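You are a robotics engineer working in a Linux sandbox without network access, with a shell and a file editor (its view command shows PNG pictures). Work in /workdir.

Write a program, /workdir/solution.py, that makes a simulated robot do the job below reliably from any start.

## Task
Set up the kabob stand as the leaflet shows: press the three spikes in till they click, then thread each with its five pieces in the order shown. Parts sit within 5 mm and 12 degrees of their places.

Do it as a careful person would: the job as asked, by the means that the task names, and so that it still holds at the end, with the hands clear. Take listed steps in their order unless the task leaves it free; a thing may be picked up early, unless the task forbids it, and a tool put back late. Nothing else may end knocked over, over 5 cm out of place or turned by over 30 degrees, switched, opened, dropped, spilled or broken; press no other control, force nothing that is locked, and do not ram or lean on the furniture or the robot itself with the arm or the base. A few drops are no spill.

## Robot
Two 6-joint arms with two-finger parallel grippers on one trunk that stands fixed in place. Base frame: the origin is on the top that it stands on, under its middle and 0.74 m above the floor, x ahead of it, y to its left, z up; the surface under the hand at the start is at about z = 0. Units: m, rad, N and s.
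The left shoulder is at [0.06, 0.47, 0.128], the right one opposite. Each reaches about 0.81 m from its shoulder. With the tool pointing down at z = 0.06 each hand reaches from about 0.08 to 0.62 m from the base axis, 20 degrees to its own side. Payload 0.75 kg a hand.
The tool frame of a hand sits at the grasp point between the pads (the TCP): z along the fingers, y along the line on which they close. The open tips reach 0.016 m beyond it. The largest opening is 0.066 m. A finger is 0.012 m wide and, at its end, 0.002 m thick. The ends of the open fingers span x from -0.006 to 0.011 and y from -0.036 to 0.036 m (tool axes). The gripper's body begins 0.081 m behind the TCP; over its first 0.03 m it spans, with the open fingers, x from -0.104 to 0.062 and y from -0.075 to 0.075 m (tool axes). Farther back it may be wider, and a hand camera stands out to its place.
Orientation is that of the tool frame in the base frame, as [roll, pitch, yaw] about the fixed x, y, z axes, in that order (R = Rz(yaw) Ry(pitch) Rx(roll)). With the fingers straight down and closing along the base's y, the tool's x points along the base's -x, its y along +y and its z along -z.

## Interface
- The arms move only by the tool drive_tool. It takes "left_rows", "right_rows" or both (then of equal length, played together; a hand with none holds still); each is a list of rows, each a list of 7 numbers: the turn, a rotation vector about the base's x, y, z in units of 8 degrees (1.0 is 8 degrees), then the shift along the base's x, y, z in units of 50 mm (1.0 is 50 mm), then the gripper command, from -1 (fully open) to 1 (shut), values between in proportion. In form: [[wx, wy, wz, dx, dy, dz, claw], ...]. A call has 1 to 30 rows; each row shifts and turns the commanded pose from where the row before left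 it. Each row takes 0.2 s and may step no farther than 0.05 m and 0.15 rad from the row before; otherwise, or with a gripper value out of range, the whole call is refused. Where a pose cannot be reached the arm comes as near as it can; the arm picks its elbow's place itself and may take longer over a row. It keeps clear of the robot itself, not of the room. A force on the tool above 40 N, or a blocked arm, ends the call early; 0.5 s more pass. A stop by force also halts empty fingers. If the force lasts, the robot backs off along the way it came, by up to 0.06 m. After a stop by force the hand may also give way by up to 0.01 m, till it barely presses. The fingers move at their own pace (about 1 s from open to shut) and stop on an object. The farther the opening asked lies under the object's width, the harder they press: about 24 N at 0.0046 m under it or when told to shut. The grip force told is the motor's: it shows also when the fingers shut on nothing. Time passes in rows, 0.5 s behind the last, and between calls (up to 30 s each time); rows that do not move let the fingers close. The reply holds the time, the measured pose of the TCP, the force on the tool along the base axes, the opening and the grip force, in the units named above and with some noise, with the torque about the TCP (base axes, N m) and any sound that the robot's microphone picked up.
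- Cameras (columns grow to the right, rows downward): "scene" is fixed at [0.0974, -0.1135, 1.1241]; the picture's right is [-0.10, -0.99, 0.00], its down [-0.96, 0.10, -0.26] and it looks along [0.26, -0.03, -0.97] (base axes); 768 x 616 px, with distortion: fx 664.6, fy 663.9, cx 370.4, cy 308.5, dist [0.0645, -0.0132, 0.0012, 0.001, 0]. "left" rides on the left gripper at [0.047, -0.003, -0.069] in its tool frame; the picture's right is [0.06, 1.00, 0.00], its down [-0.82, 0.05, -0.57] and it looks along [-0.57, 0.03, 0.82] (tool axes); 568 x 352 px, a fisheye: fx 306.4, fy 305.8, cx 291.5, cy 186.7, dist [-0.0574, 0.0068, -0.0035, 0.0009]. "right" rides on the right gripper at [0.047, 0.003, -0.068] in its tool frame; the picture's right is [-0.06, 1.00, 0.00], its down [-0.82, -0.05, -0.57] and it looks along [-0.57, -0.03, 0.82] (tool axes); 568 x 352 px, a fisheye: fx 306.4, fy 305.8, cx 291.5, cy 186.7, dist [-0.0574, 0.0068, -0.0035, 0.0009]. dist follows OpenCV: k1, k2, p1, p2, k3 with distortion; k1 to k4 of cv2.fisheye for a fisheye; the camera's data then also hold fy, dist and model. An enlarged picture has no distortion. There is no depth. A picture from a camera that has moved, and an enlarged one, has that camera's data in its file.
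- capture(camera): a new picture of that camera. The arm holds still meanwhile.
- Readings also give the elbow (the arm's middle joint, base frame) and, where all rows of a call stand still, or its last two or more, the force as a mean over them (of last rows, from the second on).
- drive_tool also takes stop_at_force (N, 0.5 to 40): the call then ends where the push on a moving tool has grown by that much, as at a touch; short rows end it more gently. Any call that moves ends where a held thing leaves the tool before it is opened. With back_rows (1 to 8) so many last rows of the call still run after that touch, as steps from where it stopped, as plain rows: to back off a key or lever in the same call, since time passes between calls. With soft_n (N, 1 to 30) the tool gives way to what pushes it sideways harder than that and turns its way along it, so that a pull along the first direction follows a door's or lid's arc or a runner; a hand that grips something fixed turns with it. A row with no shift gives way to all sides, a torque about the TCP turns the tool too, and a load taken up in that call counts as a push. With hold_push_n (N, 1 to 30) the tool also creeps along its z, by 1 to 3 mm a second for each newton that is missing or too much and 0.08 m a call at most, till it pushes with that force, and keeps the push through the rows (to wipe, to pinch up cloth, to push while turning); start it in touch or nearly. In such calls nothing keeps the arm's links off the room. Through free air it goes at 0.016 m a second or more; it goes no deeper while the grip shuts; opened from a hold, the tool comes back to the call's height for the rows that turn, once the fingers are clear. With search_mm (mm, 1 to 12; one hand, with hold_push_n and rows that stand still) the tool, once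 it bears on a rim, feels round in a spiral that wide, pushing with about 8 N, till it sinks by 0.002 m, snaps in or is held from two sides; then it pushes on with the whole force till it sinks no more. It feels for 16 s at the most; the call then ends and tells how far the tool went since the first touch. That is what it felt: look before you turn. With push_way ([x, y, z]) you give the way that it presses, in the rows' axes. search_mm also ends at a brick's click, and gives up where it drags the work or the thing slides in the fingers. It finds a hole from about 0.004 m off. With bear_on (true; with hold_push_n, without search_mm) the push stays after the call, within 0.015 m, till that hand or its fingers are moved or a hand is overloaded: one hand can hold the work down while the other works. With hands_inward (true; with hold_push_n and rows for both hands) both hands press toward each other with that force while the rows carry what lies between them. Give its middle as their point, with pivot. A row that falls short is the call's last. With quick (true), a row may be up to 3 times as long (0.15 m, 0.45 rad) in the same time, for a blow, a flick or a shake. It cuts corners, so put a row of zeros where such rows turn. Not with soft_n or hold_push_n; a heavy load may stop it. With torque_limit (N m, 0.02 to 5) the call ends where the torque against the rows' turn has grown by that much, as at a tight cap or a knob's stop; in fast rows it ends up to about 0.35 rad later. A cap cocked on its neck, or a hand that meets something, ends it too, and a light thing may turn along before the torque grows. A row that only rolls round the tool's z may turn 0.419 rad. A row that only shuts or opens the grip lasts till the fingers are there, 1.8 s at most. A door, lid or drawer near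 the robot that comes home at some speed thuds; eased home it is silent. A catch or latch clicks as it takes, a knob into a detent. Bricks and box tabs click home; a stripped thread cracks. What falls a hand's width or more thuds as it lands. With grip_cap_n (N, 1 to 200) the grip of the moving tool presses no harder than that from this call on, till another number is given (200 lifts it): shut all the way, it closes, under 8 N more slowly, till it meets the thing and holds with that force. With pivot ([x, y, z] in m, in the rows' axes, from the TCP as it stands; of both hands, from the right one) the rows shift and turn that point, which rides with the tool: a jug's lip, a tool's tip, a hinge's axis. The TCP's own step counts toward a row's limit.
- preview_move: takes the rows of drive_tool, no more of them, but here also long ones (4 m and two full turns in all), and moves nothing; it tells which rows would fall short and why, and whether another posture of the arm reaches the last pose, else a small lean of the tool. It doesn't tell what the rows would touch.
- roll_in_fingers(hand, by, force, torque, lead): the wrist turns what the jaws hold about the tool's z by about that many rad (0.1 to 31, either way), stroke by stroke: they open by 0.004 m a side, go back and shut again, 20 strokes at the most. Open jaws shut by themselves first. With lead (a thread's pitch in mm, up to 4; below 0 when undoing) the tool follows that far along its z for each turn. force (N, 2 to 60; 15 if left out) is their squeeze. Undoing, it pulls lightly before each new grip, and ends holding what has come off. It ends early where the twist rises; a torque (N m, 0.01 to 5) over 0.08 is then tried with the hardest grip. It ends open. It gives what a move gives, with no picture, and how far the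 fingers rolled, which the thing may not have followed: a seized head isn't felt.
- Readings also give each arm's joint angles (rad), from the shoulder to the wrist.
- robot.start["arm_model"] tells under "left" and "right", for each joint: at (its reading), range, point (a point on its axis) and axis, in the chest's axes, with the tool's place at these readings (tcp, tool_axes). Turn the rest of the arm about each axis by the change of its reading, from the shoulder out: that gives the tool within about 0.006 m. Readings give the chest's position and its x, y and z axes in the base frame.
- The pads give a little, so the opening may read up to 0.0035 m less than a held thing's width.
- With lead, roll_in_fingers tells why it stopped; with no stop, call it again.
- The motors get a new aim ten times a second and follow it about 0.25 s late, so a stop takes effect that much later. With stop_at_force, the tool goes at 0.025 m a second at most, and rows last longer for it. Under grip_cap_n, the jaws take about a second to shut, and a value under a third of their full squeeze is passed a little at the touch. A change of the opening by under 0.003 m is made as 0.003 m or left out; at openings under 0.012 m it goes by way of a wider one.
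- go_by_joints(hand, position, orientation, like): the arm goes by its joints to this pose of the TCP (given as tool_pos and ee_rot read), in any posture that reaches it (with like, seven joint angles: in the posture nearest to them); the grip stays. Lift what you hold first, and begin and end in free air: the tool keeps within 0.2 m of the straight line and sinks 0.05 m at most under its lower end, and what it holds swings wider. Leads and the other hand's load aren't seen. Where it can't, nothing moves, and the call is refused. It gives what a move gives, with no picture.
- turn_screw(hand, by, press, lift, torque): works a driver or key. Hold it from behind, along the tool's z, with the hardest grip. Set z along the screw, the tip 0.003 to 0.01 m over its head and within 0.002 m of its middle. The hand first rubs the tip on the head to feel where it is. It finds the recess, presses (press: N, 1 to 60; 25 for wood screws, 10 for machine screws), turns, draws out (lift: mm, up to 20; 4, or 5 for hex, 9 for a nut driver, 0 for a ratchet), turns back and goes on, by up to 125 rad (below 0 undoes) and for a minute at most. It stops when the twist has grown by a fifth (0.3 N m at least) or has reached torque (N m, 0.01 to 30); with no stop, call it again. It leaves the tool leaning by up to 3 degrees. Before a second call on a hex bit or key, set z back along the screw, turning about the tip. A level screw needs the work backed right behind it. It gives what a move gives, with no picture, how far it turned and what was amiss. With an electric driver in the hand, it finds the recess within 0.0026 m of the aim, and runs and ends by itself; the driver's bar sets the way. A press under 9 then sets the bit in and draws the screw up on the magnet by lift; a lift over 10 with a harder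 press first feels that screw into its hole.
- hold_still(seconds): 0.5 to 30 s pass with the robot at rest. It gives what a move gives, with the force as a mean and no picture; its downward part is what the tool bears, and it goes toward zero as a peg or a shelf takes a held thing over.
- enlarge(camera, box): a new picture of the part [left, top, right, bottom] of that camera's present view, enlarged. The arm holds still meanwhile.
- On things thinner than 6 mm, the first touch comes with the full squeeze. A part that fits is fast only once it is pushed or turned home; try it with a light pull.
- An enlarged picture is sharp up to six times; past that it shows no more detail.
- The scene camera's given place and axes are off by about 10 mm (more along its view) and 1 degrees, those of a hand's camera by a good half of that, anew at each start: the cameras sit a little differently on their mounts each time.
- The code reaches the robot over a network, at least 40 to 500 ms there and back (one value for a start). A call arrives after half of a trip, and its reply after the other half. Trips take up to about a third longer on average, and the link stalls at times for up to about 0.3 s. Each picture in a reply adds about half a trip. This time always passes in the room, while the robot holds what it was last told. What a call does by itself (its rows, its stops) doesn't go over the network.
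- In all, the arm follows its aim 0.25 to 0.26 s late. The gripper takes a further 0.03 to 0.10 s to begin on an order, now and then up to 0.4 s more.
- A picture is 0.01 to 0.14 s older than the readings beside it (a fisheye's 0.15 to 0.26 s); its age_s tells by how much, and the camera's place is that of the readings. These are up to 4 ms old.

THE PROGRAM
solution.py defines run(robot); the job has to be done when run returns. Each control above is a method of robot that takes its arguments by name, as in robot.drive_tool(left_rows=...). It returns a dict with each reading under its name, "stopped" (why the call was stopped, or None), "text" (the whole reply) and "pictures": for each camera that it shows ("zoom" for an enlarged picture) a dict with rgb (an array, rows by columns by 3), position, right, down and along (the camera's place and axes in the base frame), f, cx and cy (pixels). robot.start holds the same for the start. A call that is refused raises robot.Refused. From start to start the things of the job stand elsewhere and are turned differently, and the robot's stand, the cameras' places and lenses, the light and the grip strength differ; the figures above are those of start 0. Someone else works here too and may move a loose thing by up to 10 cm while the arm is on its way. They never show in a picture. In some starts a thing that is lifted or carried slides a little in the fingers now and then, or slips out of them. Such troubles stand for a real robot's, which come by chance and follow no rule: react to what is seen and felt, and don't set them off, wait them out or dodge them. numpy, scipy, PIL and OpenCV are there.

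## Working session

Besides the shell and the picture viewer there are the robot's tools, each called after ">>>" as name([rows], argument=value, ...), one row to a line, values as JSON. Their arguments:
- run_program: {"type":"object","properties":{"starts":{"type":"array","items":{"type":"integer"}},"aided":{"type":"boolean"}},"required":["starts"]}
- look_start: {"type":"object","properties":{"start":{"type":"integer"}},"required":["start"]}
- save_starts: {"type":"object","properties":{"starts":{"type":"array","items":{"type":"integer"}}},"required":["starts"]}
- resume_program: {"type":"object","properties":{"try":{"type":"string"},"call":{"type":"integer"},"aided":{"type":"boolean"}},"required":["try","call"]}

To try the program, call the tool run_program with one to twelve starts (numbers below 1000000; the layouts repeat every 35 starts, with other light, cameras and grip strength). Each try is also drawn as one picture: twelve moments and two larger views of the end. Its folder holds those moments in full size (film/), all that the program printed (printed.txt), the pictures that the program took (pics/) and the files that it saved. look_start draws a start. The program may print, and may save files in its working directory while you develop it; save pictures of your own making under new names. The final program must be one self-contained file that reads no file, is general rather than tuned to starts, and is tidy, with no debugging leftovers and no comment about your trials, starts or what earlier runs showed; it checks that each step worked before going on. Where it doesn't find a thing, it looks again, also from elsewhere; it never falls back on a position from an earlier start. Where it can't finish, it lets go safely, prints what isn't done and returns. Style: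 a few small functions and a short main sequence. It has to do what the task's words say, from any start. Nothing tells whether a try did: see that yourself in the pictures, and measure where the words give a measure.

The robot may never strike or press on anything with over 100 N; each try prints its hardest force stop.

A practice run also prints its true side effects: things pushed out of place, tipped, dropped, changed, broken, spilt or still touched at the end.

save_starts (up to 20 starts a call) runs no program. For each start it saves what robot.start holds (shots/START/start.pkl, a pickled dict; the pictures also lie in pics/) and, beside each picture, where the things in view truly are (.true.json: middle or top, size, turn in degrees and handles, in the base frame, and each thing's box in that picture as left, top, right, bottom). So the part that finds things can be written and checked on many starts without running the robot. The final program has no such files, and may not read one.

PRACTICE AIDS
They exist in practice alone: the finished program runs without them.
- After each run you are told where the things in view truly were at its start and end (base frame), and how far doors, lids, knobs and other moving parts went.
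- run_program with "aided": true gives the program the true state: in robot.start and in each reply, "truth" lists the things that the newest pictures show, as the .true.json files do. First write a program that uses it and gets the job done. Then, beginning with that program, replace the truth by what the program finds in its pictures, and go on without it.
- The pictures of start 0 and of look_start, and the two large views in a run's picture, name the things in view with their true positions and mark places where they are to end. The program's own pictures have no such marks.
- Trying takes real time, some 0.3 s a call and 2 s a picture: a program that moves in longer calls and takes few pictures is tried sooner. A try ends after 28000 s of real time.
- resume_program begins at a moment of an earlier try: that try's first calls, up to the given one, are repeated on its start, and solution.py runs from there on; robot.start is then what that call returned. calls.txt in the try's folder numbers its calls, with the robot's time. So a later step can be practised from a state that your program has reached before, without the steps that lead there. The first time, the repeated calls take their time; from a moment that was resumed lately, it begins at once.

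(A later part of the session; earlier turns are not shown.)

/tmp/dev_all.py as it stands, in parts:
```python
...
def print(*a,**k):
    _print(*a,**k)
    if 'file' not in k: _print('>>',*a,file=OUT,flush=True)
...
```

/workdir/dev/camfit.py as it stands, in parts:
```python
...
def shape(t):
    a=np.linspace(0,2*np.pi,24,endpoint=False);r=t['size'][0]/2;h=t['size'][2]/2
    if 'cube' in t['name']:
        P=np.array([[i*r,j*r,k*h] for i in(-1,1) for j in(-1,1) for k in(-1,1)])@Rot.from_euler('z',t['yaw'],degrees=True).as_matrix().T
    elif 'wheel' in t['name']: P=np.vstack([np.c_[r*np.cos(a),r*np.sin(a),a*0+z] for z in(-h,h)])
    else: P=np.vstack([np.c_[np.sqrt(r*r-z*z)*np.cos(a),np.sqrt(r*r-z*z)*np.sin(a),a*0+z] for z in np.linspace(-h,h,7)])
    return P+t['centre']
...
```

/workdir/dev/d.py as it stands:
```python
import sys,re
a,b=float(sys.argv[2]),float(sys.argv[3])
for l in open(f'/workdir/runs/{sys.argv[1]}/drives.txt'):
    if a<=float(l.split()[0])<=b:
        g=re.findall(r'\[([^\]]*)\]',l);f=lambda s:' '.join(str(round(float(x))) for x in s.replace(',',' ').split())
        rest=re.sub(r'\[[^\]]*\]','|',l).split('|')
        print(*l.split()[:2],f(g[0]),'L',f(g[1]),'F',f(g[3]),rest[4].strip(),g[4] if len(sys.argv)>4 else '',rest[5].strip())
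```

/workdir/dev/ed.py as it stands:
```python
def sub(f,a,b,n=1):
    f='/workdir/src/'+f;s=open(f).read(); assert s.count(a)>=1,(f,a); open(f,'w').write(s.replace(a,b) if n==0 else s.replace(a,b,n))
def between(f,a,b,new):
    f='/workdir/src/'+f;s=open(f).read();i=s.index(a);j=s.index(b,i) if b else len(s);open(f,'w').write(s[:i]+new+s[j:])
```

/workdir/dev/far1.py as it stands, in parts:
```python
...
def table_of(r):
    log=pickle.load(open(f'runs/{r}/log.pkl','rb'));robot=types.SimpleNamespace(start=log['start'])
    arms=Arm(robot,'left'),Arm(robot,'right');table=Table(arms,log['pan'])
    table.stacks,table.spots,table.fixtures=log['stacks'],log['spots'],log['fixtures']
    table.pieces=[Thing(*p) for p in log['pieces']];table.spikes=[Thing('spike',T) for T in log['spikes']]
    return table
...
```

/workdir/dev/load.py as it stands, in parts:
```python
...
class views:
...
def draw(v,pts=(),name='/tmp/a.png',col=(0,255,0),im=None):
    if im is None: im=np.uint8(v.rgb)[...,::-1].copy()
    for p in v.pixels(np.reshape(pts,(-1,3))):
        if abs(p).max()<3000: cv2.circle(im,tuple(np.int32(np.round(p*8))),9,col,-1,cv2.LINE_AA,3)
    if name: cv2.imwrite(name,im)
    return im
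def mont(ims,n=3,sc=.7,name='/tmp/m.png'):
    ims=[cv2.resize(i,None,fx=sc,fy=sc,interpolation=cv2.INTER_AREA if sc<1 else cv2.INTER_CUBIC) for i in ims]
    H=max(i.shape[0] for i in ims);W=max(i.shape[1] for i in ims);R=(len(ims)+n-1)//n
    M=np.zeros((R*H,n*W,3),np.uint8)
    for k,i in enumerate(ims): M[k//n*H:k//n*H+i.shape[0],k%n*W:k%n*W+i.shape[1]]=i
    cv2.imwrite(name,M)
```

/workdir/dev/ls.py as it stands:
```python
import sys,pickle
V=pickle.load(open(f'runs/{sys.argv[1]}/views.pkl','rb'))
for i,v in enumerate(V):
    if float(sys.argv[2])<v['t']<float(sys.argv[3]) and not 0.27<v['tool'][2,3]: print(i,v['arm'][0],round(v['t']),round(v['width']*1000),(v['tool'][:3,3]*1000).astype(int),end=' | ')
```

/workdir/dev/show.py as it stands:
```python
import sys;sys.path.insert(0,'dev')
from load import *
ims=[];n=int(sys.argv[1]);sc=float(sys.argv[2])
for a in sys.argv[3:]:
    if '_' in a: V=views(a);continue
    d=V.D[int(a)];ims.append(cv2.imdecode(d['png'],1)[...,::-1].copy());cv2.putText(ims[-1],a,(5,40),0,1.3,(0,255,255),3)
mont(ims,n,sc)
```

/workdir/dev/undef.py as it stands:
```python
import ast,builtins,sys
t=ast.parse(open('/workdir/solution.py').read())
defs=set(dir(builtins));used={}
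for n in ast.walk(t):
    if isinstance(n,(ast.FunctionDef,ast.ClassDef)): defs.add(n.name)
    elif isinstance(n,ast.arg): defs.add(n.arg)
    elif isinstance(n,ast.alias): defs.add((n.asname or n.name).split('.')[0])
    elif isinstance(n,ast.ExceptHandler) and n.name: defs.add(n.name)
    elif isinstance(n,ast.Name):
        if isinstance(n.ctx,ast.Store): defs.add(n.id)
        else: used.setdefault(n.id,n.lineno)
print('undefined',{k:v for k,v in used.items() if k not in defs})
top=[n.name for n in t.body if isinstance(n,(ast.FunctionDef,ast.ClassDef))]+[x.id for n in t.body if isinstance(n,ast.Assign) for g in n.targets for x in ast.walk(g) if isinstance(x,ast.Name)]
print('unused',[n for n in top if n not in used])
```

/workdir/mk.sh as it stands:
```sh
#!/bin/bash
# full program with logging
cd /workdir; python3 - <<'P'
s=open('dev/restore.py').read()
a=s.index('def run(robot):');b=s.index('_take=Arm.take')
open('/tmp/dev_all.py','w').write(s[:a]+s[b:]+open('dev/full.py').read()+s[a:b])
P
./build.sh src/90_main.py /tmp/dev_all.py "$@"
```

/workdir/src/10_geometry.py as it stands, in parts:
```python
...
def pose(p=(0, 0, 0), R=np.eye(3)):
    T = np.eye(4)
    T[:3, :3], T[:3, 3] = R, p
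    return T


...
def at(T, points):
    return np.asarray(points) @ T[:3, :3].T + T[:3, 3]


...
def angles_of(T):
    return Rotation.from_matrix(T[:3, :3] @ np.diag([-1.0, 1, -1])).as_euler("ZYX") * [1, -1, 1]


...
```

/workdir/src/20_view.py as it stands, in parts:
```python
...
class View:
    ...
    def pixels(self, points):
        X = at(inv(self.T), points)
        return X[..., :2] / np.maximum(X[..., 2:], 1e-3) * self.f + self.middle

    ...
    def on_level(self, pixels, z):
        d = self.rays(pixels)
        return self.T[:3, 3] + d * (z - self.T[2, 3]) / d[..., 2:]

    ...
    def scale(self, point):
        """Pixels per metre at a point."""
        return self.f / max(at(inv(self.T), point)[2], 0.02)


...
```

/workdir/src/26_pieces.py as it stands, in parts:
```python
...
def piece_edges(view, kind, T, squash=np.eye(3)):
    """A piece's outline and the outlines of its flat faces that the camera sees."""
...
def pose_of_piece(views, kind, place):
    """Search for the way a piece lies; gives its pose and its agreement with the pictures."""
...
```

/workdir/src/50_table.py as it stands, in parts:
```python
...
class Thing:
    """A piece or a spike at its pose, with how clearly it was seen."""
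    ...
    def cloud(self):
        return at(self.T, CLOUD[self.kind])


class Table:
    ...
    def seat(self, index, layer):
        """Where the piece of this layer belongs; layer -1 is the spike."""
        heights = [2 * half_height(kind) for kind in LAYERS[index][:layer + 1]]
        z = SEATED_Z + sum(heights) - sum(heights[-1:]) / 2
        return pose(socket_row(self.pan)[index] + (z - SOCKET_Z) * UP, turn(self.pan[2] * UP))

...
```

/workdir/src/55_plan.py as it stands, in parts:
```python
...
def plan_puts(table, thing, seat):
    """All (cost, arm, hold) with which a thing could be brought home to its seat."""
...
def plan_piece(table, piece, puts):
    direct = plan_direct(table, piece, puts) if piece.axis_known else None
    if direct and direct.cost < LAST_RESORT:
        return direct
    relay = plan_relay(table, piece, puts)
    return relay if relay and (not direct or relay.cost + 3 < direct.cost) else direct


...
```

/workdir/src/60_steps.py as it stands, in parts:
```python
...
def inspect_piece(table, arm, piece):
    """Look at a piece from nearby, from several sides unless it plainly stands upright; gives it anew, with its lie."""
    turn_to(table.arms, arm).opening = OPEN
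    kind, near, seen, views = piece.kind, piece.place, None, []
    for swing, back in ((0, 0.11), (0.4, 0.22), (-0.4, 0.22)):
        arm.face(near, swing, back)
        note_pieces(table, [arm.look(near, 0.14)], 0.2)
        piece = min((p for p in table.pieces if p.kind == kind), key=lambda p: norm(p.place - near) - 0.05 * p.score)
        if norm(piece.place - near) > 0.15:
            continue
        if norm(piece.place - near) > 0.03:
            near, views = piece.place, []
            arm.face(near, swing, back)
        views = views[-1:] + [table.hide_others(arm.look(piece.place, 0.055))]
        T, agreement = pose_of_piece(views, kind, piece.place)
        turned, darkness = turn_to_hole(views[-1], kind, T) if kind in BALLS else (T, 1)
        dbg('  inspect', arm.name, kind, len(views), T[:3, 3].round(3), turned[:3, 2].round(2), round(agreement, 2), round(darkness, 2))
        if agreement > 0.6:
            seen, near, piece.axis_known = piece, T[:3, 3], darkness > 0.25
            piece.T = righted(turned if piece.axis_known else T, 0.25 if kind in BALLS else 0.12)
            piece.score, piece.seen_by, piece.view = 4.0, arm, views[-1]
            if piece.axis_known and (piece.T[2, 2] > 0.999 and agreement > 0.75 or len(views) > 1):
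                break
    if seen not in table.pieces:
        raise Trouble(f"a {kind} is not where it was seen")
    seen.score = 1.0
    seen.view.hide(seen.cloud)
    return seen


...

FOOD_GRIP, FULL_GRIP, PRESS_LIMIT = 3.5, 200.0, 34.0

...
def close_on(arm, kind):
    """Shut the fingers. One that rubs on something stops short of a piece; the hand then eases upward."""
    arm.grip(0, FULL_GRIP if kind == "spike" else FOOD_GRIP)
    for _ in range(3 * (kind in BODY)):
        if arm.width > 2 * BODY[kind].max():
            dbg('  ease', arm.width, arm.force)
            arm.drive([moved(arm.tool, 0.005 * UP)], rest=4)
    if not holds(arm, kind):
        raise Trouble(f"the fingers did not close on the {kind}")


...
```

View /workdir/runs/028_start0/film.png

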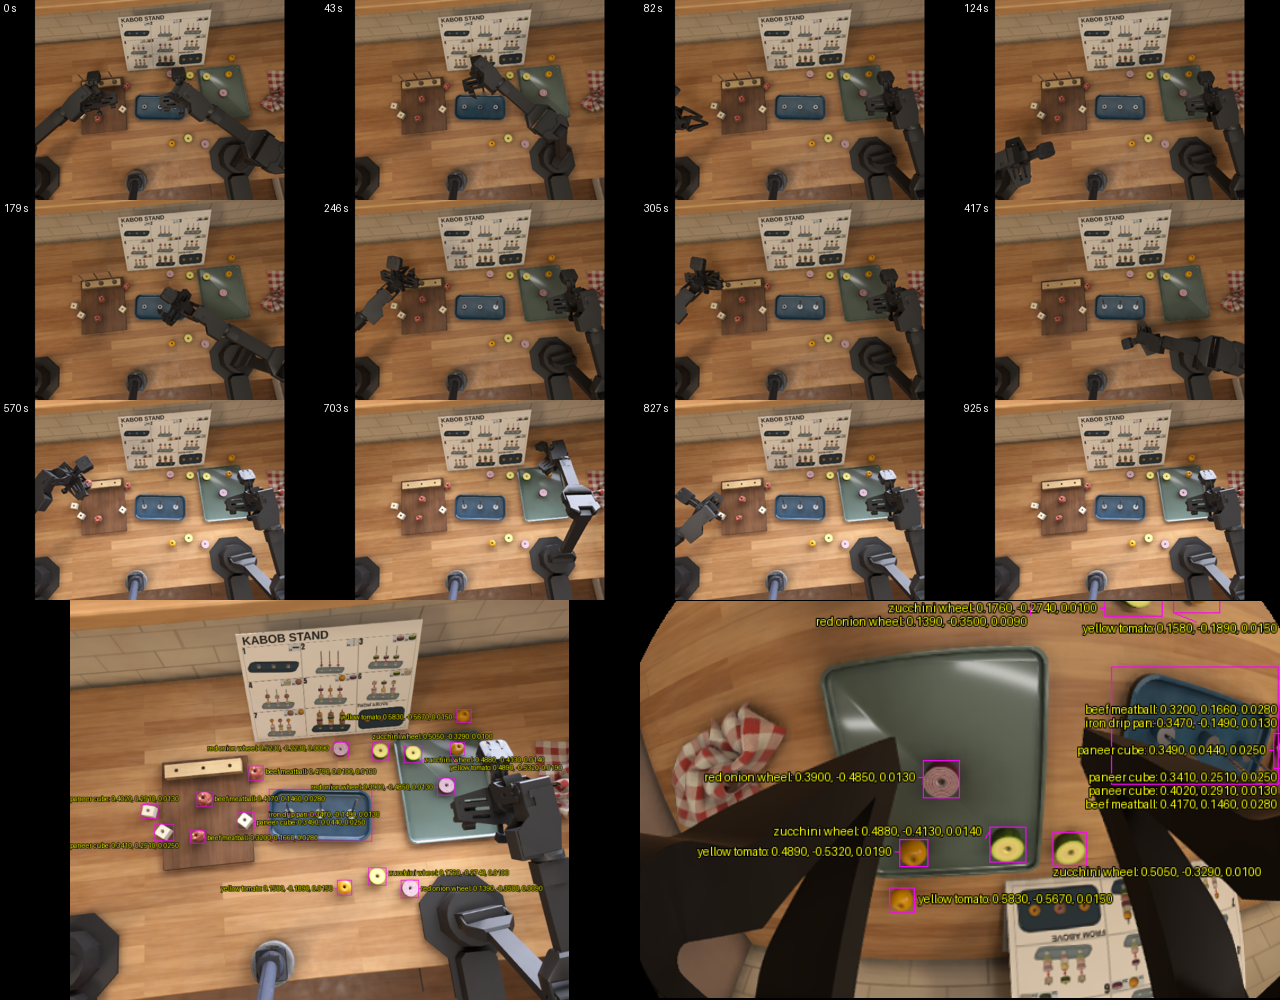

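```bash
cd /workdir && cat > dev/insp1.py <<'E'
from far1 import *
V=views('028_start0');ims=[]
def show(v,kind,T):
    v.rgb=v.rgb.copy();im=None
    for e in piece_edges(v,kind,T): im=draw(v,at(T,e[3]),None,im=im)
    c=np.int32(v.pixels(T[:3,3]));im=cv2.copyMakeBorder(im,200,200,200,200,0);r=int(v.scale(T[:3,3])*.032)
    return cv2.resize(im[c[1]+200-r:c[1]+200+r,c[0]+200-r:c[0]+200+r],(300,300),interpolation=cv2.INTER_AREA)
if __name__=='__main__':
  for i,d in enumerate(V.D):
    if d['f']>900 and d['width']>.06:
        v=V[i];c=v.on_level(np.array(v.free.shape[::-1])/2,.015)
        for kind,p in (('paneer',[.348,.246,.022]),('onion',[.53,-.222,.009]),('onion',[.139,-.351,.009])):
            if norm((c-p)[:2])<.02:
                T,a=pose_of_piece([v],kind,np.array(p));print(i,kind,T[:3,3],T[:3,2],a);ims.append(show(v,kind,T))
  mont(ims,4,1)
  t=table_of('023_start0');puts=plan_puts(t,Thing('meatball',pose()),t.seat(0,1))
  p=min(t.pieces,key=lambda p:norm(p.place-[.483,.002,.013]));p.T=pose([.483,.002,.013]);pl=plan_piece(t,p,puts);print(pl and (pl.arm.name,pl.direct,pl.cost,np.degrees(angles_of(pl.tool))))
E
python3 dev/insp1.py
```

```text
9 onion [ 0.139 -0.351  0.002] [-0.021 -0.015  1.   ] 1.0
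13 onion [ 0.528 -0.225  0.006] [-0.001  0.007  1.   ] 0.8706929087638855
43 paneer [0.348 0.246 0.022] [0.032 0.04  0.999] 0.8667524560940763
45 paneer [0.347 0.245 0.021] [0.008 0.003 1.   ] 0.9679064750671387
('right', True, np.float64(1.4094633805106007), array([70.   , 34.377, -0.   ]))
```

View /tmp/m.png

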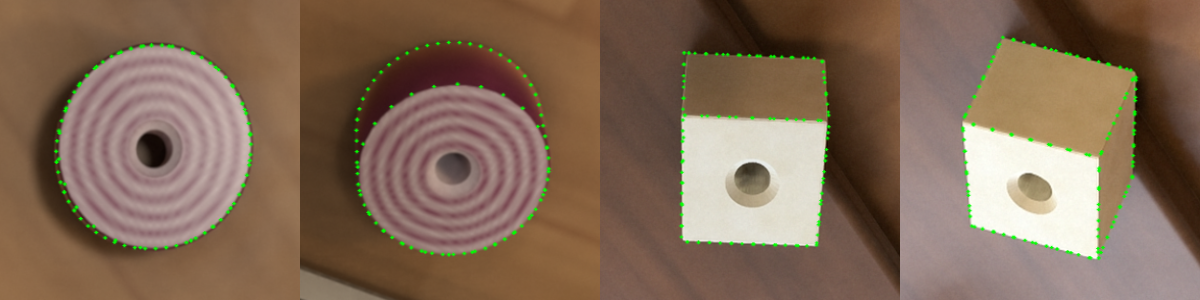

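```bash
cd /workdir && python3 - <<'E'
import sys;sys.path.insert(0,'dev')
from ed import *
sub('60_steps.py','FOOD_GRIP, FULL_GRIP, PRESS_LIMIT = 3.5, 200.0, 34.0','GRIP = {"spike": 200.0, "meatball": 3.5, "zucchini": 6.0, "onion": 6.0, "tomato": 5.0, "paneer": 5.0}\nPRESS_LIMIT = 34.0')
sub('60_steps.py','FULL_GRIP if kind == "spike" else FOOD_GRIP','GRIP[kind]')
sub('60_steps.py','''            piece.score, piece.seen_by, piece.view = 4.0''','''            sunk = min(piece.cloud[:, 2].min(), 0)
            piece.T[:3, 3] = views[-1].on_level(views[-1].pixels(near), near[2] - sunk)
            piece.score, piece.seen_by, piece.view = 4.0''')
E
./mk.sh; python3 dev/undef.py
```

```text
undefined {}
unused ['st', 'restore_table']
```

>>> run_program(starts=[1071,1079,1081,1075])

```text
start 1071: the program ran to its end; ended at 1007 s after 697 calls; force stops 0; side effects: none; picture: runs/029_start1071/film.png
truly, at the start (base frame, m): iron drip pan middle [0.398, 0.144, 0.013], turned -92.0 degrees; zucchini wheel middle [0.488, -0.063, 0.014], turned -97.0 degrees; beef meatball middle [0.588, 0.582, 0.016], turned 156.0 degrees; red onion wheel middle [0.255, 0.039, 0.009], turned 58.0 degrees; paneer cube middle [0.494, 0.336, 0.013], turned 14.0 degrees; yellow tomato middle [0.417, -0.305, 0.015], turned 32.0 degrees; red onion wheel middle [0.39, -0.135, 0.013], turned -88.0 degrees; paneer cube middle [0.479, 0.666, 0.013], turned -74.0 degrees; yellow tomato middle [0.134, -0.237, 0.015], turned 32.0 degrees; zucchini wheel middle [0.428, -0.045, 0.014], turned -101.0 degrees; beef meatball middle [0.42, 0.495, 0.028], turned -88.0 degrees; zucchini wheel middle [0.287, -0.226, 0.014], turned 128.0 degrees; beef meatball middle [0.257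, 0.597, 0.028], turned -128.0 degrees; red onion wheel middle [0.671, -0.128, 0.009], turned 54.0 degrees; paneer cube middle [0.289, 0.658, 0.013], turned 118.0 degrees; yellow tomato middle [0.491, -0.121, 0.019], turned 75.0 degrees
truly, at the end (base frame, m): iron drip pan middle [0.398, 0.144, 0.013], turned -92.0 degrees; zucchini wheel middle [0.488, -0.063, 0.014], turned -97.0 degrees; beef meatball middle [0.588, 0.582, 0.016], turned 156.0 degrees; red onion wheel middle [0.255, 0.039, 0.009], turned 58.0 degrees; paneer cube middle [0.494, 0.336, 0.013], turned 14.0 degrees; yellow tomato middle [0.417, -0.305, 0.015], turned 32.0 degrees; red onion wheel middle [0.39, -0.135, 0.013], turned -88.0 degrees; paneer cube middle [0.479, 0.666, 0.013], turned -74.0 degrees; yellow tomato middle [0.134, -0.237, 0.015], turned 32.0 degrees; zucchini wheel middle [0.428, -0.045, 0.014], turned -101.0 degrees; beef meatball middle [0.415, 0.495, 0.028], turned -89.0 degrees; zucchini wheel middle [0.287, -0.226, 0.014], turned 128.0 degrees; beef meatball middle [0.253, 0.599, 0.028], turned -129.0 degrees; red onion wheel middle [0.671, -0.128, 0.009], turned 54.0 degrees; paneer cube middle [0.289, 0.658, 0.013], turned 118.0 degrees; yellow tomato middle [0.491, -0.121, 0.019], turned 75.0 degrees
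the spike does not get into its socket; looking again
a spike is not where it was seen; looking again
a spike is not where it was seen; looking again
a spike is not where it was seen; looking again
a spike is not where it was seen; looking again
a spike is not where it was seen; looking again
stopped: a spike is not where it was seen
not done at the right socket: zucchini, meatball, onion, paneer, tomato
not done at the middle socket: spike, onion, paneer, tomato, zucchini, meatball
not done at the left socket: spike, zucchini, meatball, onion, paneer, tomato

start 1079: the program ran to its end; ended at 1109 s after 749 calls; force stops 0; side effects: none; picture: runs/029_start1079/film.png
truly, at the start (base frame, m): iron drip pan middle [0.376, -0.168, 0.013], turned -90.0 degrees; zucchini wheel middle [0.488, -0.413, 0.014], turned -97.0 degrees; beef meatball middle [0.219, 0.164, 0.028], turned -47.0 degrees; red onion wheel middle [0.314, -0.464, 0.013], turned 95.0 degrees; paneer cube middle [0.244, 0.024, 0.025], turned -124.0 degrees; yellow tomato middle [0.161, -0.313, 0.015], turned -138.0 degrees; red onion wheel middle [0.39, -0.485, 0.013], turned -88.0 degrees; paneer cube middle [0.337, -0.02, 0.015], turned 166.0 degrees; yellow tomato middle [0.439, -0.648, 0.015], turned 26.0 degrees; zucchini wheel middle [0.597, -0.399, 0.01], turned 104.0 degrees; beef meatball middle [0.379, 0.114, 0.028], turned -94.0 degrees; zucchini wheel middle [0.707, -0.429, 0.01], turned 161.0 degrees; beef meatball middle [0.492, 0.308, 0.016], turned 70.0 degrees; red onion wheel middle [0.475, -0.558, 0.013], turned -162.0 degrees; paneer cube middle [0.274, -0.152, 0.013], turned 100.0 degrees; yellow tomato middle [0.509, -0.618, 0.015], turned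 -88.0 degrees
truly, at the end (base frame, m): iron drip pan middle [0.376, -0.168, 0.013], turned -90.0 degrees; zucchini wheel middle [0.488, -0.413, 0.014], turned -97.0 degrees; beef meatball middle [0.214, 0.163, 0.028], turned -47.0 degrees; red onion wheel middle [0.314, -0.464, 0.013], turned 95.0 degrees; paneer cube middle [0.238, 0.023, 0.025], turned -124.0 degrees; yellow tomato middle [0.161, -0.313, 0.015], turned -138.0 degrees; red onion wheel middle [0.39, -0.485, 0.013], turned -88.0 degrees; paneer cube middle [0.337, -0.02, 0.015], turned 166.0 degrees; yellow tomato middle [0.439, -0.648, 0.015], turned 26.0 degrees; zucchini wheel middle [0.597, -0.399, 0.01], turned 104.0 degrees; beef meatball middle [0.373, 0.112, 0.028], turned -94.0 degrees; zucchini wheel middle [0.707, -0.429, 0.01], turned 161.0 degrees; red onion wheel middle [0.475, -0.558, 0.013], turned -162.0 degrees; paneer cube middle [0.274, -0.152, 0.013], turned 100.0 degrees; yellow tomato middle [0.509, -0.618, 0.015], turned -88.0 degrees; steel spike middle [0.418, 0.238, 0.027], turned -161.0 degrees
the spike does not get into its socket; looking again
a spike is not where it was seen; looking again
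a spike is not where it was seen; looking again
a spike is not where it was seen; looking again
a spike is not where it was seen; looking again
a spike is not where it was seen; looking again
stopped: a spike is not where it was seen
not done at the right socket: zucchini, meatball, onion, paneer, tomato
not done at the middle socket: onion, paneer, tomato, zucchini, meatball
not done at the left socket: spike, zucchini, meatball, onion, paneer, tomato

start 1081: the program ran to its end; ended at 1264 s after 738 calls; force stops 0; side effects: none; picture: runs/029_start1081/film.png
truly, at the start (base frame, m): iron drip pan middle [0.351, -0.148, 0.013], turned -76.0 degrees; zucchini wheel middle [0.434, -0.439, 0.014], turned -100.0 degrees; beef meatball middle [0.539, 0.23, 0.016], turned -43.0 degrees; red onion wheel middle [0.276, -0.435, 0.013], turned 13.0 degrees; paneer cube middle [0.199, -0.014, 0.013], turned -147.0 degrees; yellow tomato middle [0.189, -0.238, 0.015], turned 35.0 degrees; red onion wheel middle [0.332, -0.506, 0.013], turned -91.0 degrees; paneer cube middle [0.167, 0.298, 0.015], turned -137.0 degrees; yellow tomato middle [0.179, -0.393, 0.015], turned -62.0 degrees; zucchini wheel middle [0.54, -0.594, 0.01], turned 64.0 degrees; beef meatball middle [0.358, 0.173, 0.028], turned -86.0 degrees; zucchini wheel middle [0.399, -0.576, 0.014], turned -169.0 degrees; beef meatball middle [0.26, 0.243, 0.028], turned -66.0 degrees; red onion wheel middle [0.394, -0.496, 0.013], turned -98.0 degrees; paneer cube middle [0.27, 0.139, 0.025], turned -72.0 degrees; yellow tomato middle [0.283, -0.585, 0.019], turned -115.0 degrees
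truly, at the end (base frame, m): iron drip pan middle [0.351, -0.148, 0.013], turned -76.0 degrees; zucchini wheel middle [0.434, -0.439, 0.014], turned -100.0 degrees; beef meatball middle [0.539, 0.23, 0.016], turned -43.0 degrees; red onion wheel middle [0.276, -0.435, 0.013], turned 13.0 degrees; paneer cube middle [0.199, -0.014, 0.013], turned -147.0 degrees; yellow tomato middle [0.189, -0.238, 0.015], turned 35.0 degrees; red onion wheel middle [0.332, -0.506, 0.013], turned -91.0 degrees; paneer cube middle [0.167, 0.298, 0.015], turned -137.0 degrees; yellow tomato middle [0.179, -0.393, 0.015], turned -62.0 degrees; zucchini wheel middle [0.54, -0.594, 0.01], turned 64.0 degrees; beef meatball middle [0.35, 0.174, 0.028], turned -85.0 degrees; zucchini wheel middle [0.399, -0.576, 0.014], turned -169.0 degrees; beef meatball middle [0.25, 0.243, 0.028], turned -65.0 degrees; red onion wheel middle [0.394, -0.496, 0.013], turned -98.0 degrees; paneer cube middle [0.262, 0.138, 0.025], turned -71.0 degrees; yellow tomato middle [0.283, -0.585, 0.019], turned -115.0 degrees
the spike does not get into its socket; looking again
a spike is not where it was seen; looking again
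a spike is not where it was seen; looking again
a spike is not where it was seen; looking again
a spike is not where it was seen; looking again
stopped: a spike is not where it was seen
not done at the right socket: zucchini, meatball, onion, paneer, tomato
not done at the middle socket: onion, paneer, tomato, zucchini, meatball
not done at the left socket: spike, zucchini, meatball, onion, paneer, tomato

start 1075: the program ran to its end; ended at 1188 s after 826 calls; force stops 0; side effects: none; picture: runs/029_start1075/film.png
truly, at the start (base frame, m): iron drip pan middle [0.374, 0.08, 0.013], turned -90.0 degrees; zucchini wheel middle [0.488, -0.163, 0.014], turned -97.0 degrees; beef meatball middle [0.324, 0.487, 0.028], turned 155.0 degrees; red onion wheel middle [0.26, 0.137, 0.009], turned 62.0 degrees; paneer cube middle [0.414, 0.245, 0.013], turned -47.0 degrees; yellow tomato middle [0.49, -0.017, 0.015], turned 103.0 degrees; red onion wheel middle [0.39, -0.235, 0.013], turned -88.0 degrees; paneer cube middle [0.315, 0.554, 0.013], turned 10.0 degrees; yellow tomato middle [0.493, -0.076, 0.015], turned 80.0 degrees; zucchini wheel middle [0.466, -0.235, 0.014], turned -111.0 degrees; beef meatball middle [0.42, 0.395, 0.028], turned -88.0 degrees; zucchini wheel middle [0.125, -0.157, 0.01], turned 137.0 degrees; beef meatball middle [0.357, 0.318, 0.028], turned 115.0 degrees; red onion wheel middle [0.689, -0.168, 0.009], turned 100.0 degrees; paneer cube middle [0.502, 0.129, 0.013], turned -95.0 degrees; yellow tomato middle [0.225, 0.007, 0.015], turned 36.0 degrees
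truly, at the end (base frame, m): iron drip pan middle [0.374, 0.08, 0.013], turned -90.0 degrees; zucchini wheel middle [0.488, -0.163, 0.014], turned -97.0 degrees; beef meatball middle [0.311, 0.488, 0.028], turned 155.0 degrees; red onion wheel middle [0.26, 0.137, 0.009], turned 62.0 degrees; paneer cube middle [0.414, 0.245, 0.013], turned -47.0 degrees; yellow tomato middle [0.49, -0.017, 0.015], turned 103.0 degrees; red onion wheel middle [0.39, -0.235, 0.013], turned -88.0 degrees; paneer cube middle [0.315, 0.554, 0.013], turned 10.0 degrees; yellow tomato middle [0.493, -0.076, 0.015], turned 80.0 degrees; zucchini wheel middle [0.466, -0.235, 0.014], turned -111.0 degrees; beef meatball middle [0.407, 0.397, 0.028], turned -88.0 degrees; zucchini wheel middle [0.125, -0.157, 0.01], turned 137.0 degrees; beef meatball middle [0.345, 0.319, 0.028], turned 115.0 degrees; red onion wheel middle [0.689, -0.168, 0.009], turned 100.0 degrees; paneer cube middle [0.502, 0.129, 0.013], turned -95.0 degrees; yellow tomato middle [0.225, 0.007, 0.015], turned 36.0 degrees
the spike does not get into its socket; looking again
the spike does not get into its socket; looking again
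a spike is not where it was seen; looking again
a spike is not where it was seen; looking again
a spike is not where it was seen; looking again
a spike is not where it was seen; looking again
stopped: a spike is not where it was seen
not done at the right socket: zucchini, meatball, onion, paneer, tomato
not done at the middle socket: spike, onion, paneer, tomato, zucchini, meatball
not done at the left socket: spike, zucchini, meatball, onion, paneer, tomato
```

```bash
cd /workdir; for r in 1071 1079 1081 1075; do echo == $r; tr -s ' ' < runs/029_start$r/log.txt | cut -c1-130 | grep -v "^>> not done\|inspect spike\|a spike is not" | head -40; done
```

```text
== 1071
left 19 [-0.1 0.2 -0.2 1.4 -1. 0.4] [-0.4 8.5 0.8] [ 0.5 0.3 -0.5] miss [ 0.1 0.3 72.47] [0.01 0.36 0.02 0.01] [0.4008 0.1409 1.54
right 24 [ 0.9 0. -0.2 -3.1 -0.8 2.9] [-7. -1.4 4.6] [0.5 0.1 0.3] miss [0.1 0.28 0.85] [0.05 0.07 0.14 0.07] [0.4025 0.1426 1.543
SPIKE 0 0 left [ 0. 46. 0.]
 pregrasp [ 1.3 -0.6 0.2] 0.85
 grip [-0.8 0.2 -1.1] 0.0046 33.3
 in hand [-0.8 0.1 -0.4] [-0.6 -0.1 0.6] 0.68 0.0046
 in hand [ 0.4 0.4 -1. ] [ 0.5 -0.5 -0.5] 0.71 0.0046
 socket [-2. -1.9 0.3] 0.95
 in hand [-0. 0. -1.4] [ 0.2 -1.4 -0.2] 0.62 0.0046
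 socket [-1.4 -1.2 0.1] 1.0
 in hand [-0.2 -0. 0.2] [-0.2 -1. 0.2] 0.58 0.0046
 socket [-0.8 -0.9 -0.4] 1.0
 in hand [-0.7 -0.2 0.7] [-0. -0.7 -0. ] 0.57 0.0046
 socket [-0.4 -0. 0.5] 1.0
>> the spike does not get into its socket; looking again
SPIKE 0 0 left [-20. 46. -0.]
 pregrasp [-1.7 -0.9 2.8] 0.92
 grip [-0.4 0.9 -1.5] 0.0046 32.6
 in hand [-0.5 0.4 -0.2] [ 0.1 -0.5 -0. ] 0.61 0.0046
 in hand [-0.1 -0.3 -0.7] [ 0. -0.3 -0. ] 0.67 0.0046
 socket [-0.4 -0.2 0.8] 1.0
 pressed True [-4.7 7.3 24.7] [0.3951 0.0606 0.0457]
 eased [-2.9 4.6 6.6] [0.3951 0.0605 0.0456]
== 1079
right 24 [ 0.3 0. -0.4 -0.3 2. -1. ] [-3.7 8.2 -1. ] [ 0.7 -0.1 -0.1] miss [0.13 0.29 0.75] [0.07 0.15 0.14 0.14] [ 0.3709 -0.168 
left 24 [ 0.7 0.6 -0.5 -0.1 -1. -0. ] [ 2.7 2.1 11.7] [ 0.1 0.4 -0.1] miss [0.23 0.41 0.94] [0.23 0.53 0.38 0.13] [ 0.3716 -0.173 
SPIKE 0 0 right [60. 46. -0.]
 pregrasp [-1.5 0.3 2.6] 0.93
 grip [ 0.4 -0.4 -1.1] 0.0046 32.9
 in hand [ 0.2 0.8 -1.7] [ 0.8 -0.7 -0.8] 0.74 0.0043
 in hand [-0.3 0.4 0.4] [ 0.3 -0.6 -0.3] 0.8 0.0043
 socket [-0.6 6.7 1.8] 0.96
 in hand [-0.6 -1.1 0.8] [-0.8 -1.1 0.8] 0.71 0.0046
 socket [-0.6 2.9 1.3] 1.0
 pressed True [-4.6 -5.8 14.1] [ 0.3682 -0.2493 0.0498]
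 eased [-3.4 -6.1 8.6] [ 0.3684 -0.2494 0.0498]
SPIKE 1 1 left [-50. 52. 0.]
 pregrasp [ 1. -2.1 1.3] 0.93
 grip [ 0. 0.4 -1.7] 0.0046 33.4
 in hand [-0.1 -0.4 0.3] [ 0.1 -0.5 -0.1] 0.66 0.0046
 in hand [-0. -0.5 -0.5] [ 0.2 -0.3 -0.2] 0.75 0.0046
 socket [ 1.3 -6.2 0.9] 1.0
 in hand [-0.1 0.1 -1.5] [ 0.1 -1. -0.2] 0.54 0.0046
 socket [ 0.5 -3. 1.1] 1.0
>> the spike does not get into its socket; looking again
SPIKE 1 1 right [60. 52. 0.]
 pregrasp [-2.6 -0.6 3.8] 0.92
 grip [ 0.6 0.8 -0.8] 0.0046 33.1
 in hand [-1. 0.7 -0.6] [ 0. -1.3 -0. ] 0.86 0.0046
 in hand [ 0.1 -0.9 0.1] [-0.8 -0.1 1. ] 0.91 0.0046
 socket [-0.7 5.8 1.5] 0.75
 pressed True [-1.6 -2.4 17. ] [ 0.3691 -0.1675 0.0541]
 eased [-3.5 -2.9 6.2] [ 0.3691 -0.1675 0.0543]
== 1081
right 24 [-0. -0.2 0.1 0.8 1.1 -1.4] [-4. 4.3 -1.8] [1.1 0.1 0.2] miss [0.3 0.75 1.64] [0. 0.39 0.08 0.8 ] [ 0.3435 -0.1447 1.8303
left 24 [ 0.2 0.1 -0.2 0.1 1. 2.7] [-0.8 -4.7 3.2] [0.1 0.1 0.3] miss [0.21 0.35 0.74] [0.13 0.06 0.62 0.35] [ 0.3448 -0.1484 1.82
SPIKE 0 0 right [60. 52. -0.]
 pregrasp [ 1. -0.4 4.9] 0.94
 grip [ 0.5 -1.3 -2.8] 0.0045 32.4
 in hand [-0. 0.8 -0.3] [ 0.3 -0.1 -0.3] 0.73 0.0045
 in hand [ 0.2 0.7 -0.2] [ 0.6 -0.1 -0.8] 0.73 0.0045
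 socket [0.2 4.8 2.7] 1.0
 in hand [ 0.1 -1.8 -0.1] [-0.6 -0.5 0.6] 0.59 0.0045
 socket [0.6 0.6 3. ] 0.99
 in hand [-1.5 1.4 1. ] [-0.1 1.7 0.2] 0.69 0.0045
 socket [-0.4 3.2 2.6] 0.91
 pressed True [-6.8 -7.2 19.7] [ 0.3656 -0.2274 0.0497]
 eased [-3.5 -4.3 7. ] [ 0.3655 -0.2275 0.0498]
SPIKE 1 1 left [-40. 46. 0.]
 pregrasp [ 0.4 -1.8 1.2] 0.95
 grip [-0.8 0.6 -1.9] 0.0048 33.0
 in hand [-0.6 -0.1 0.3] [ 0.3 -0.8 -0.3] 0.73 0.0048
 in hand [ 0.8 -0.7 -0.6] [ 0.1 -0. -0. ] 0.77 0.0048
 socket [-1.2 -5. 1.9] 0.93
 pressed True [-3.7 7.7 22.8] [ 0.3436 -0.1443 0.0506]
 eased [ 1.9 -5.9 4.4] [ 0.3436 -0.1442 0.0508]
SPIKE 2 2 left [-40. 46. -0.]
 pregrasp [-0.7 0.1 1.3] 0.93
 grip [-1.1 -0. -1. ] 0.0048 33.0
 in hand [-0.4 0.1 0. ] [-0.6 -0.7 0.6] 0.8 0.0048
 in hand [ 0.6 -0.7 -0.4] [ 0.1 0.4 -0.1] 0.79 0.0048
 socket [ 0.7 -3.6 0.7] 1.0
 in hand [-0.3 -0. -0.1] [-0.2 -0.6 0.1] 0.81 0.0048
 socket [ 0.5 -1.3 1.4] 0.88
 in hand [-0.1 0.5 -1.2] [ 0.2 -2. -0.2] 0.69 0.0048
 socket [ 0.6 -0.6 1.4] 0.83
 in hand [ 0.4 -1.8 -1.5] [ 0.6 -0.7 -0.6] 0.68 0.0048
 socket [-1.2 -0.8 0.4] 1.0
>> the spike does not get into its socket; looking again
== 1075
left 24 [ 0.1 0.2 -0.5 0.2 2. -0. ] [-2.6 6.2 -4.3] [ 0.2 -0.1 0.2] miss [0.17 0.26 0.74] [0.12 0.16 0.03 0.29] [0.369 0.0793 1.57
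right 24 [-0.2 0.1 -0.3 2.6 -0.6 -1.6] [-0.6 7.2 5.2] [0.7 0.3 0.4] miss [0.21 0.41 1.3 ] [0.2 0.28 0.49 0.57] [0.371 0.0871 1.577
SPIKE 0 0 left [-0. 46. 0.]
 pregrasp [ 1.9 -0.4 1.7] 0.85
 grip [-2.7 0.1 -2.7] 0.0046 33.5
 in hand [-0.3 -0.2 0.2] [-0.3 -0.4 0.3] 0.64 0.0046
 in hand [ 0.6 0. -1.5] [ 0.2 -0.7 -0.2] 0.64 0.0046
 socket [ 0. -10.9 -0.1] 0.73
 in hand [ 0.2 -0.7 -0.1] [-0. -0.2 0. ] 0.64 0.0046
 socket [-2.1 -5.6 -0. ] 0.96
 in hand [-0.7 0.5 -0. ] [ 0.2 -0.6 -0.2] 0.58 0.0043
 socket [ 3.1 -2.9 -1.3] 0.94
 in hand [-0.1 -0.9 -0.1] [-0.2 0.4 0.2] 0.59 0.0046
 socket [-4. 0.4 1.5] 1.0
>> the spike does not get into its socket; looking again
SPIKE 0 0 left [ 0. 46. -0.]
 pregrasp [-0.8 0.4 2.9] 0.86
 grip [-0.4 -0.3 -0.2] 0.0046 33.2
 in hand [-0.4 -0.1 -0.4] [-0.1 -0.9 0.1] 0.75 0.0046
 in hand [ 0. -0. -0.5] [ 0.1 -0.6 -0.1] 0.79 0.0046
 socket [1.2 0.9 1.1] 0.94
 pressed True [-4.2 7.4 17.3] [ 0.3671 -0.0008 0.0514]
 eased [-1. -0.3 7. ] [ 0.3671 -0.0007 0.0514]
SPIKE 1 1 left [ 0. 41. 0.]
 pregrasp [-4.2 1. 4. ] 0.91
 grip [ 0. 0.5 -0.9] 0.0046 33.0
 in hand [-0.1 -0.4 -0. ] [-0.1 -0.8 0. ] 0.72 0.0046
 in hand [ 1.4 0. -1. ] [-0.2 -0.8 0.2] 0.71 0.0046
 socket [ 1.5 -3.7 -2.5] 1.0
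 in hand [-1.4 0. -0.9] [ 0.2 -1.4 -0.1] 0.66 0.0046
 socket [0.5 1.1 0. ] 0.88
 in hand [-0.2 -0.6 0.9] [ 0.2 -0.9 -0.1] 0.64 0.0046
 socket [-2.7 1.5 1.7] 1.0
 in hand [0.1 0.8 0.4] [ 0. -1.3 -0. ] 0.63 0.0046
 socket [1.5 0.9 0.8] 0.9
>> the spike does not get into its socket; looking again
```

```bash
cd /workdir && for r in runs/027_* runs/029_*; do echo $r; head -2 $r/log.txt | tr -s ' ' | cut -c1-170; done; python3 dev/d.py 029_start1071 195 262 | cut -c1-70 | awk '$5<100'
```

```text
runs/027_start18
left 23 [-0.1 -0.1 -0.1 0. -0.8 1.6] [-0.5 -4.5 -8. ] [-0. -0.5 -0.2] miss [0.12 0.24 0.47] [0.28 0.02 0.06 0.1 ] [0.3101 0.0166 1.5345]
right 18 [ 0.7 0.6 -0.5 -2. -0.9 -1.3] [-0.5 2.9 -3.3] [0.8 0.5 0.1] miss [0.15 0.33 0.64] [0.06 0.13 0.26 0.1 ] [0.3111 0.017 1.537 ]
runs/027_start21
left 24 [ 0. -0.1 -0.1 1.4 -1.1 -0.3] [-1.2 5.5 -3.4] [ 0.7 -0. -0.2] miss [0.12 0.25 0.48] [0.02 0.26 0.24 0.11] [0.3998 0.1402 1.5316]
right 24 [ 0.8 0.2 -0.5 -3.1 -0.7 3. ] [ 3.9 3.1 -6.9] [ 0.4 -0.1 0.1] miss [0.19 0.49 0.9 ] [0.08 0.23 0.28 0.27] [0.4023 0.1416 1.5364]
runs/027_start29
right 23 [ 0.4 0. -0.4 -0.3 2. -1.6] [2.7 0.6 5.9] [0.4 0.1 0.1] miss [0.18 0.33 0.55] [0.17 0.08 0.02 0.09] [ 0.3723 -0.1667 1.581 ]
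left 24 [ 0.6 0.4 -0.1 -0.1 -1.1 0.3] [ 4. -0.8 0.5] [ 0.5 -0.2 -0.1] miss [0.21 0.64 0.99] [0.04 0.11 0.27 0.16] [ 0.3743 -0.1707 1.578 ]
runs/027_start5
right 23 [-0.1 0.4 -0.5 -1.8 1.8 -1.1] [ 3.4 4.3 -1.5] [-0.6 -0.1 0.3] miss [0.13 0.29 0.7 ] [0.28 0.02 0.08 0.24] [ 0.3144 -0.0682 1.5279]
left 21 [ 1.3 0.6 -0.3 -2. -2.5 -0.1] [ 5.8 3.7 -9.1] [-0.3 0.2 0.1] miss [0.27 0.42 0.73] [0.03 0.12 0.1 0.09] [ 0.3155 -0.0685 1.5241]
runs/029_start1071
left 19 [-0.1 0.2 -0.2 1.4 -1. 0.4] [-0.4 8.5 0.8] [ 0.5 0.3 -0.5] miss [ 0.1 0.3 72.47] [0.01 0.36 0.02 0.01] [0.4008 0.1409 1.5412]
right 24 [ 0.9 0. -0.2 -3.1 -0.8 2.9] [-7. -1.4 4.6] [0.5 0.1 0.3] miss [0.1 0.28 0.85] [0.05 0.07 0.14 0.07] [0.4025 0.1426 1.5435]
runs/029_start1075
left 24 [ 0.1 0.2 -0.5 0.2 2. -0. ] [-2.6 6.2 -4.3] [ 0.2 -0.1 0.2] miss [0.17 0.26 0.74] [0.12 0.16 0.03 0.29] [0.369 0.0793 1.575 ]
right 24 [-0.2 0.1 -0.3 2.6 -0.6 -1.6] [-0.6 7.2 5.2] [0.7 0.3 0.4] miss [0.21 0.41 1.3 ] [0.2 0.28 0.49 0.57] [0.371 0.0871 1.5773]
runs/029_start1079
right 24 [ 0.3 0. -0.4 -0.3 2. -1. ] [-3.7 8.2 -1. ] [ 0.7 -0.1 -0.1] miss [0.13 0.29 0.75] [0.07 0.15 0.14 0.14] [ 0.3709 -0.168 1.5707]
left 24 [ 0.7 0.6 -0.5 -0.1 -1. -0. ] [ 2.7 2.1 11.7] [ 0.1 0.4 -0.1] miss [0.23 0.41 0.94] [0.23 0.53 0.38 0.13] [ 0.3716 -0.173 1.571 ]
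runs/029_start1081
right 24 [-0. -0.2 0.1 0.8 1.1 -1.4] [-4. 4.3 -1.8] [1.1 0.1 0.2] miss [0.3 0.75 1.64] [0. 0.39 0.08 0.8 ] [ 0.3435 -0.1447 1.8303]
left 24 [ 0.2 0.1 -0.2 0.1 1. 2.7] [-0.8 -4.7 3.2] [0.1 0.1 0.3] miss [0.21 0.35 0.74] [0.13 0.06 0.62 0.35] [ 0.3448 -0.1484 1.8283]
228.7 l 501 490 98 L 0 F 1 0 2 0.0238 0.0  
229.7 l 502 488 83 L 0 F 0 0 0 0.0238 0.0  
230.8 l 502 488 82 L 0 F 0 0 1 0.0238 0.0  
232.0 l 502 488 81 L 0 F -1 0 1 0.0238 0.1  
232.9 l 502 488 80 L 0 F -3 0 1 0.0238 0.0  
233.7 l 503 488 81 L 0 F -3 -1 0 0.0238 0.0  
234.6 l 506 488 72 L 0 F -1 0 1 0.0238 0.2  
235.4 l 508 488 71 L 0 F 0 1 0 0.0238 0.1  left hand out of reach, app
236.7 l 506 490 63 L 0 F 1 -1 1 0.0238 0.0  
237.4 l 506 488 60 L 0 F 0 0 1 0.0238 0.0  
239.0 l 506 488 60 L 0 F 0 0 2 0.0046 33.3  
239.9 l 502 486 62 L 0 F 4 0 -2 0.0046 33.0  
241.1 l 505 488 90 L 0 F 0 -1 -2 0.0046 33.1  
255.2 l 396 69 94 L 0 F 1 0 2 0.0046 32.7  
255.9 l 397 71 79 L 0 F 0 0 1 0.0046 33.3  
257.0 l 396 71 77 L 0 F -1 0 1 0.0046 33.0  
258.5 l 394 70 70 L 0 F -1 2 0 0.0046 32.5  
259.3 l 395 66 74 L 0 F -1 4 0 0.0046 32.6  
260.1 l 396 65 68 L 0 F -1 2 1 0.0046 33.1  
260.8 l 398 64 67 L 0 F -2 3 6 0.0046 33.0  
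262.0 l 396 66 64 L 0 F 1 -2 0 0.0046 32.9  
```

```bash
cd /workdir && python3 dev/ls.py 029_start1071 150 560; echo; python3 dev/show.py 4 0.6 029_start1071 51 52 53 54
```

```text
48 l 218 66 [286 481 246] | 49 l 231 24 [504 491  83] | 50 l 243 5 [505 489 124] | 51 l 257 5 [396  67  77] | 52 l 276 5 [396  65  78] | 53 l 296 5 [398  63  77] | 54 l 321 5 [396  62  77] | 71 l 442 66 [284 445 247] | 72 l 454 24 [504 424  80] | 73 l 465 5 [504 421 125] | 74 l 478 5 [392  60  80] | 75 l 513 66 [287 481 244] | 76 l 518 66 [276 552 243] | 77 l 524 66 [309 412 240] | 
```

View /tmp/m.png

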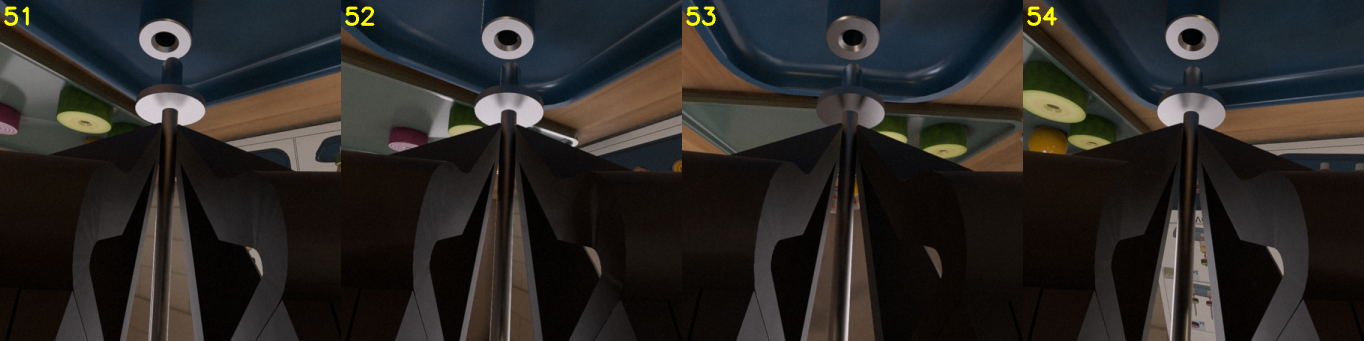

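```bash
cd /workdir && cat dev/d.py; python3 dev/d.py 029_start1071 254 330 | cut -c1-70 | awk '$5<85' | awk '{print $1,$3,$4,$5,"F",$9,$10,$11}' | paste - - - ; echo;  python3 dev/d.py 029_start1071 476 490 | awk '{print $1,$3,$4,$5,"F",$9,$10,$11}' | paste - - -
```

```text
import sys,re
a,b=float(sys.argv[2]),float(sys.argv[3])
for l in open(f'/workdir/runs/{sys.argv[1]}/drives.txt'):
    if a<=float(l.split()[0])<=b:
        g=re.findall(r'\[([^\]]*)\]',l);f=lambda s:' '.join(str(round(float(x))) for x in s.replace(',',' ').split())
        rest=re.sub(r'\[[^\]]*\]','|',l).split('|')
        print(*l.split()[:2],f(g[0]),'L',f(g[1]),'F',f(g[3]),rest[4].strip(),g[4] if len(sys.argv)>4 else '',rest[5].strip())
255.9 397 71 79 F 0 0 1	257.0 396 71 77 F -1 0 1	258.5 394 70 70 F -1 2 0
259.3 395 66 74 F -1 4 0	260.1 396 65 68 F -1 2 1	260.8 398 64 67 F -2 3 6
262.0 396 66 64 F 1 -2 0	263.0 393 69 66 F 1 0 -3	275.2 392 67 77 F 0 0 1
276.3 392 67 77 F 1 0 2	277.7 391 67 67 F -3 3 1	278.5 392 64 71 F -3 2 -1
279.3 393 62 67 F 1 0 1	280.2 393 60 66 F 0 1 9	281.4 393 61 65 F 2 -2 4
282.2 389 66 64 F 0 0 -4	294.7 394 66 77 F 0 -1 3	295.8 393 66 76 F 0 0 1
297.4 393 69 68 F -2 2 0	298.2 393 68 69 F -3 3 0	299.0 392 64 71 F -2 2 0
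299.7 393 64 71 F 1 -1 0	300.6 393 65 70 F 0 -1 -2	301.4 393 65 70 F 1 -1 0
302.2 391 65 68 F 0 0 2	303.1 394 66 64 F -4 5 10	304.3 393 68 62 F 2 -2 0
305.1 391 71 66 F 1 -1 -2	319.6 398 66 80 F 1 0 1	320.7 398 66 80 F 0 0 1
322.2 396 65 75 F 0 1 1	322.9 396 65 68 F 0 0 2	323.7 398 64 68 F -3 4 10
324.9 396 65 64 F 3 -3 1	325.7 392 67 65 F 2 -3 -4	

476.3 395 65 101 F 0 0 2	477.3 394 64 85 F 1 -1 2	478.4 394 64 84 F 0 0 1
479.8 394 64 75 F -2 2 1	480.6 394 63 75 F -1 1 0	481.4 395 63 75 F 0 -2 -1
482.2 396 64 75 F 1 -3 -2	483.0 397 66 75 F 2 -1 -3	483.8 396 65 75 F 1 -3 -3
484.6 396 61 76 F 1 -2 0	485.4 394 63 73 F 1 -2 0	486.1 394 63 70 F 1 0 3
486.9 396 64 62 F 1 0 2	487.7 396 64 59 F 0 1 2	488.7 396 64 54 F 0 0 2
489.7 396 63 54 F -2 2 6		
```

```bash
cd /workdir && grep -n "out of reach" runs/029_start1071/drives.txt | cut -c1-400 | head -3; awk '$2>240 && $2<258' runs/029_start1071/calls.txt | tr '\n' ';'; grep -l search_mm dev/*.py runs/*/solution.py
```

```text
107:235.4 l [507.5 488.1  71.1] lead [0] [0] [0.5 0.6 0.2] 0.0238 0.1 [-0.07, 0.105, 0.0, 2.238, 1.456, 0.068, -1.543]  left hand out of reach, approached as far as the arm can: row 1 (row 1: the arm can't take that pose from this posture; short by 0.006 m and 0.017 rad)
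200:345.7 l [503.3 486.5  76.9] lead [0] [0] [0.7 0.8 0.3] 0.0046 33.2 [-0.063, 0.079, 0.0, 2.241, 0.988, 0.066, -1.068]  left hand out of reach, approached as far as the arm can: row 1 (row 1: the arm can't take that pose from this posture; short by 0.007 m and 0.0 rad)
201:346.5 l [503.3 486.8  73.8] lead [0] [0] [-0.3  0.2  0.9] 0.0046 33.2 [-0.063, 0.087, 0.0, 2.246, 1.136, 0.061, -1.213]  left hand out of reach, approached as far as the arm can: row 1 (row 1: the arm can't take that pose from this posture; short by 0.006 m and 0.0 rad)
163 241.1 s drive_tool;164 242.0 s drive_tool;165 243.1 s hold_still;166 243.2 s enlarge;167 245.4 s drive_tool;168 249.4 s drive_tool;169 250.2 s drive_tool;170 251.4 s drive_tool;171 252.8 s drive_tool;172 254.0 s drive_tool;173 255.2 s drive_tool;174 255.9 s drive_tool;175 257.0 s hold_still;176 257.1 s enlarge;
```

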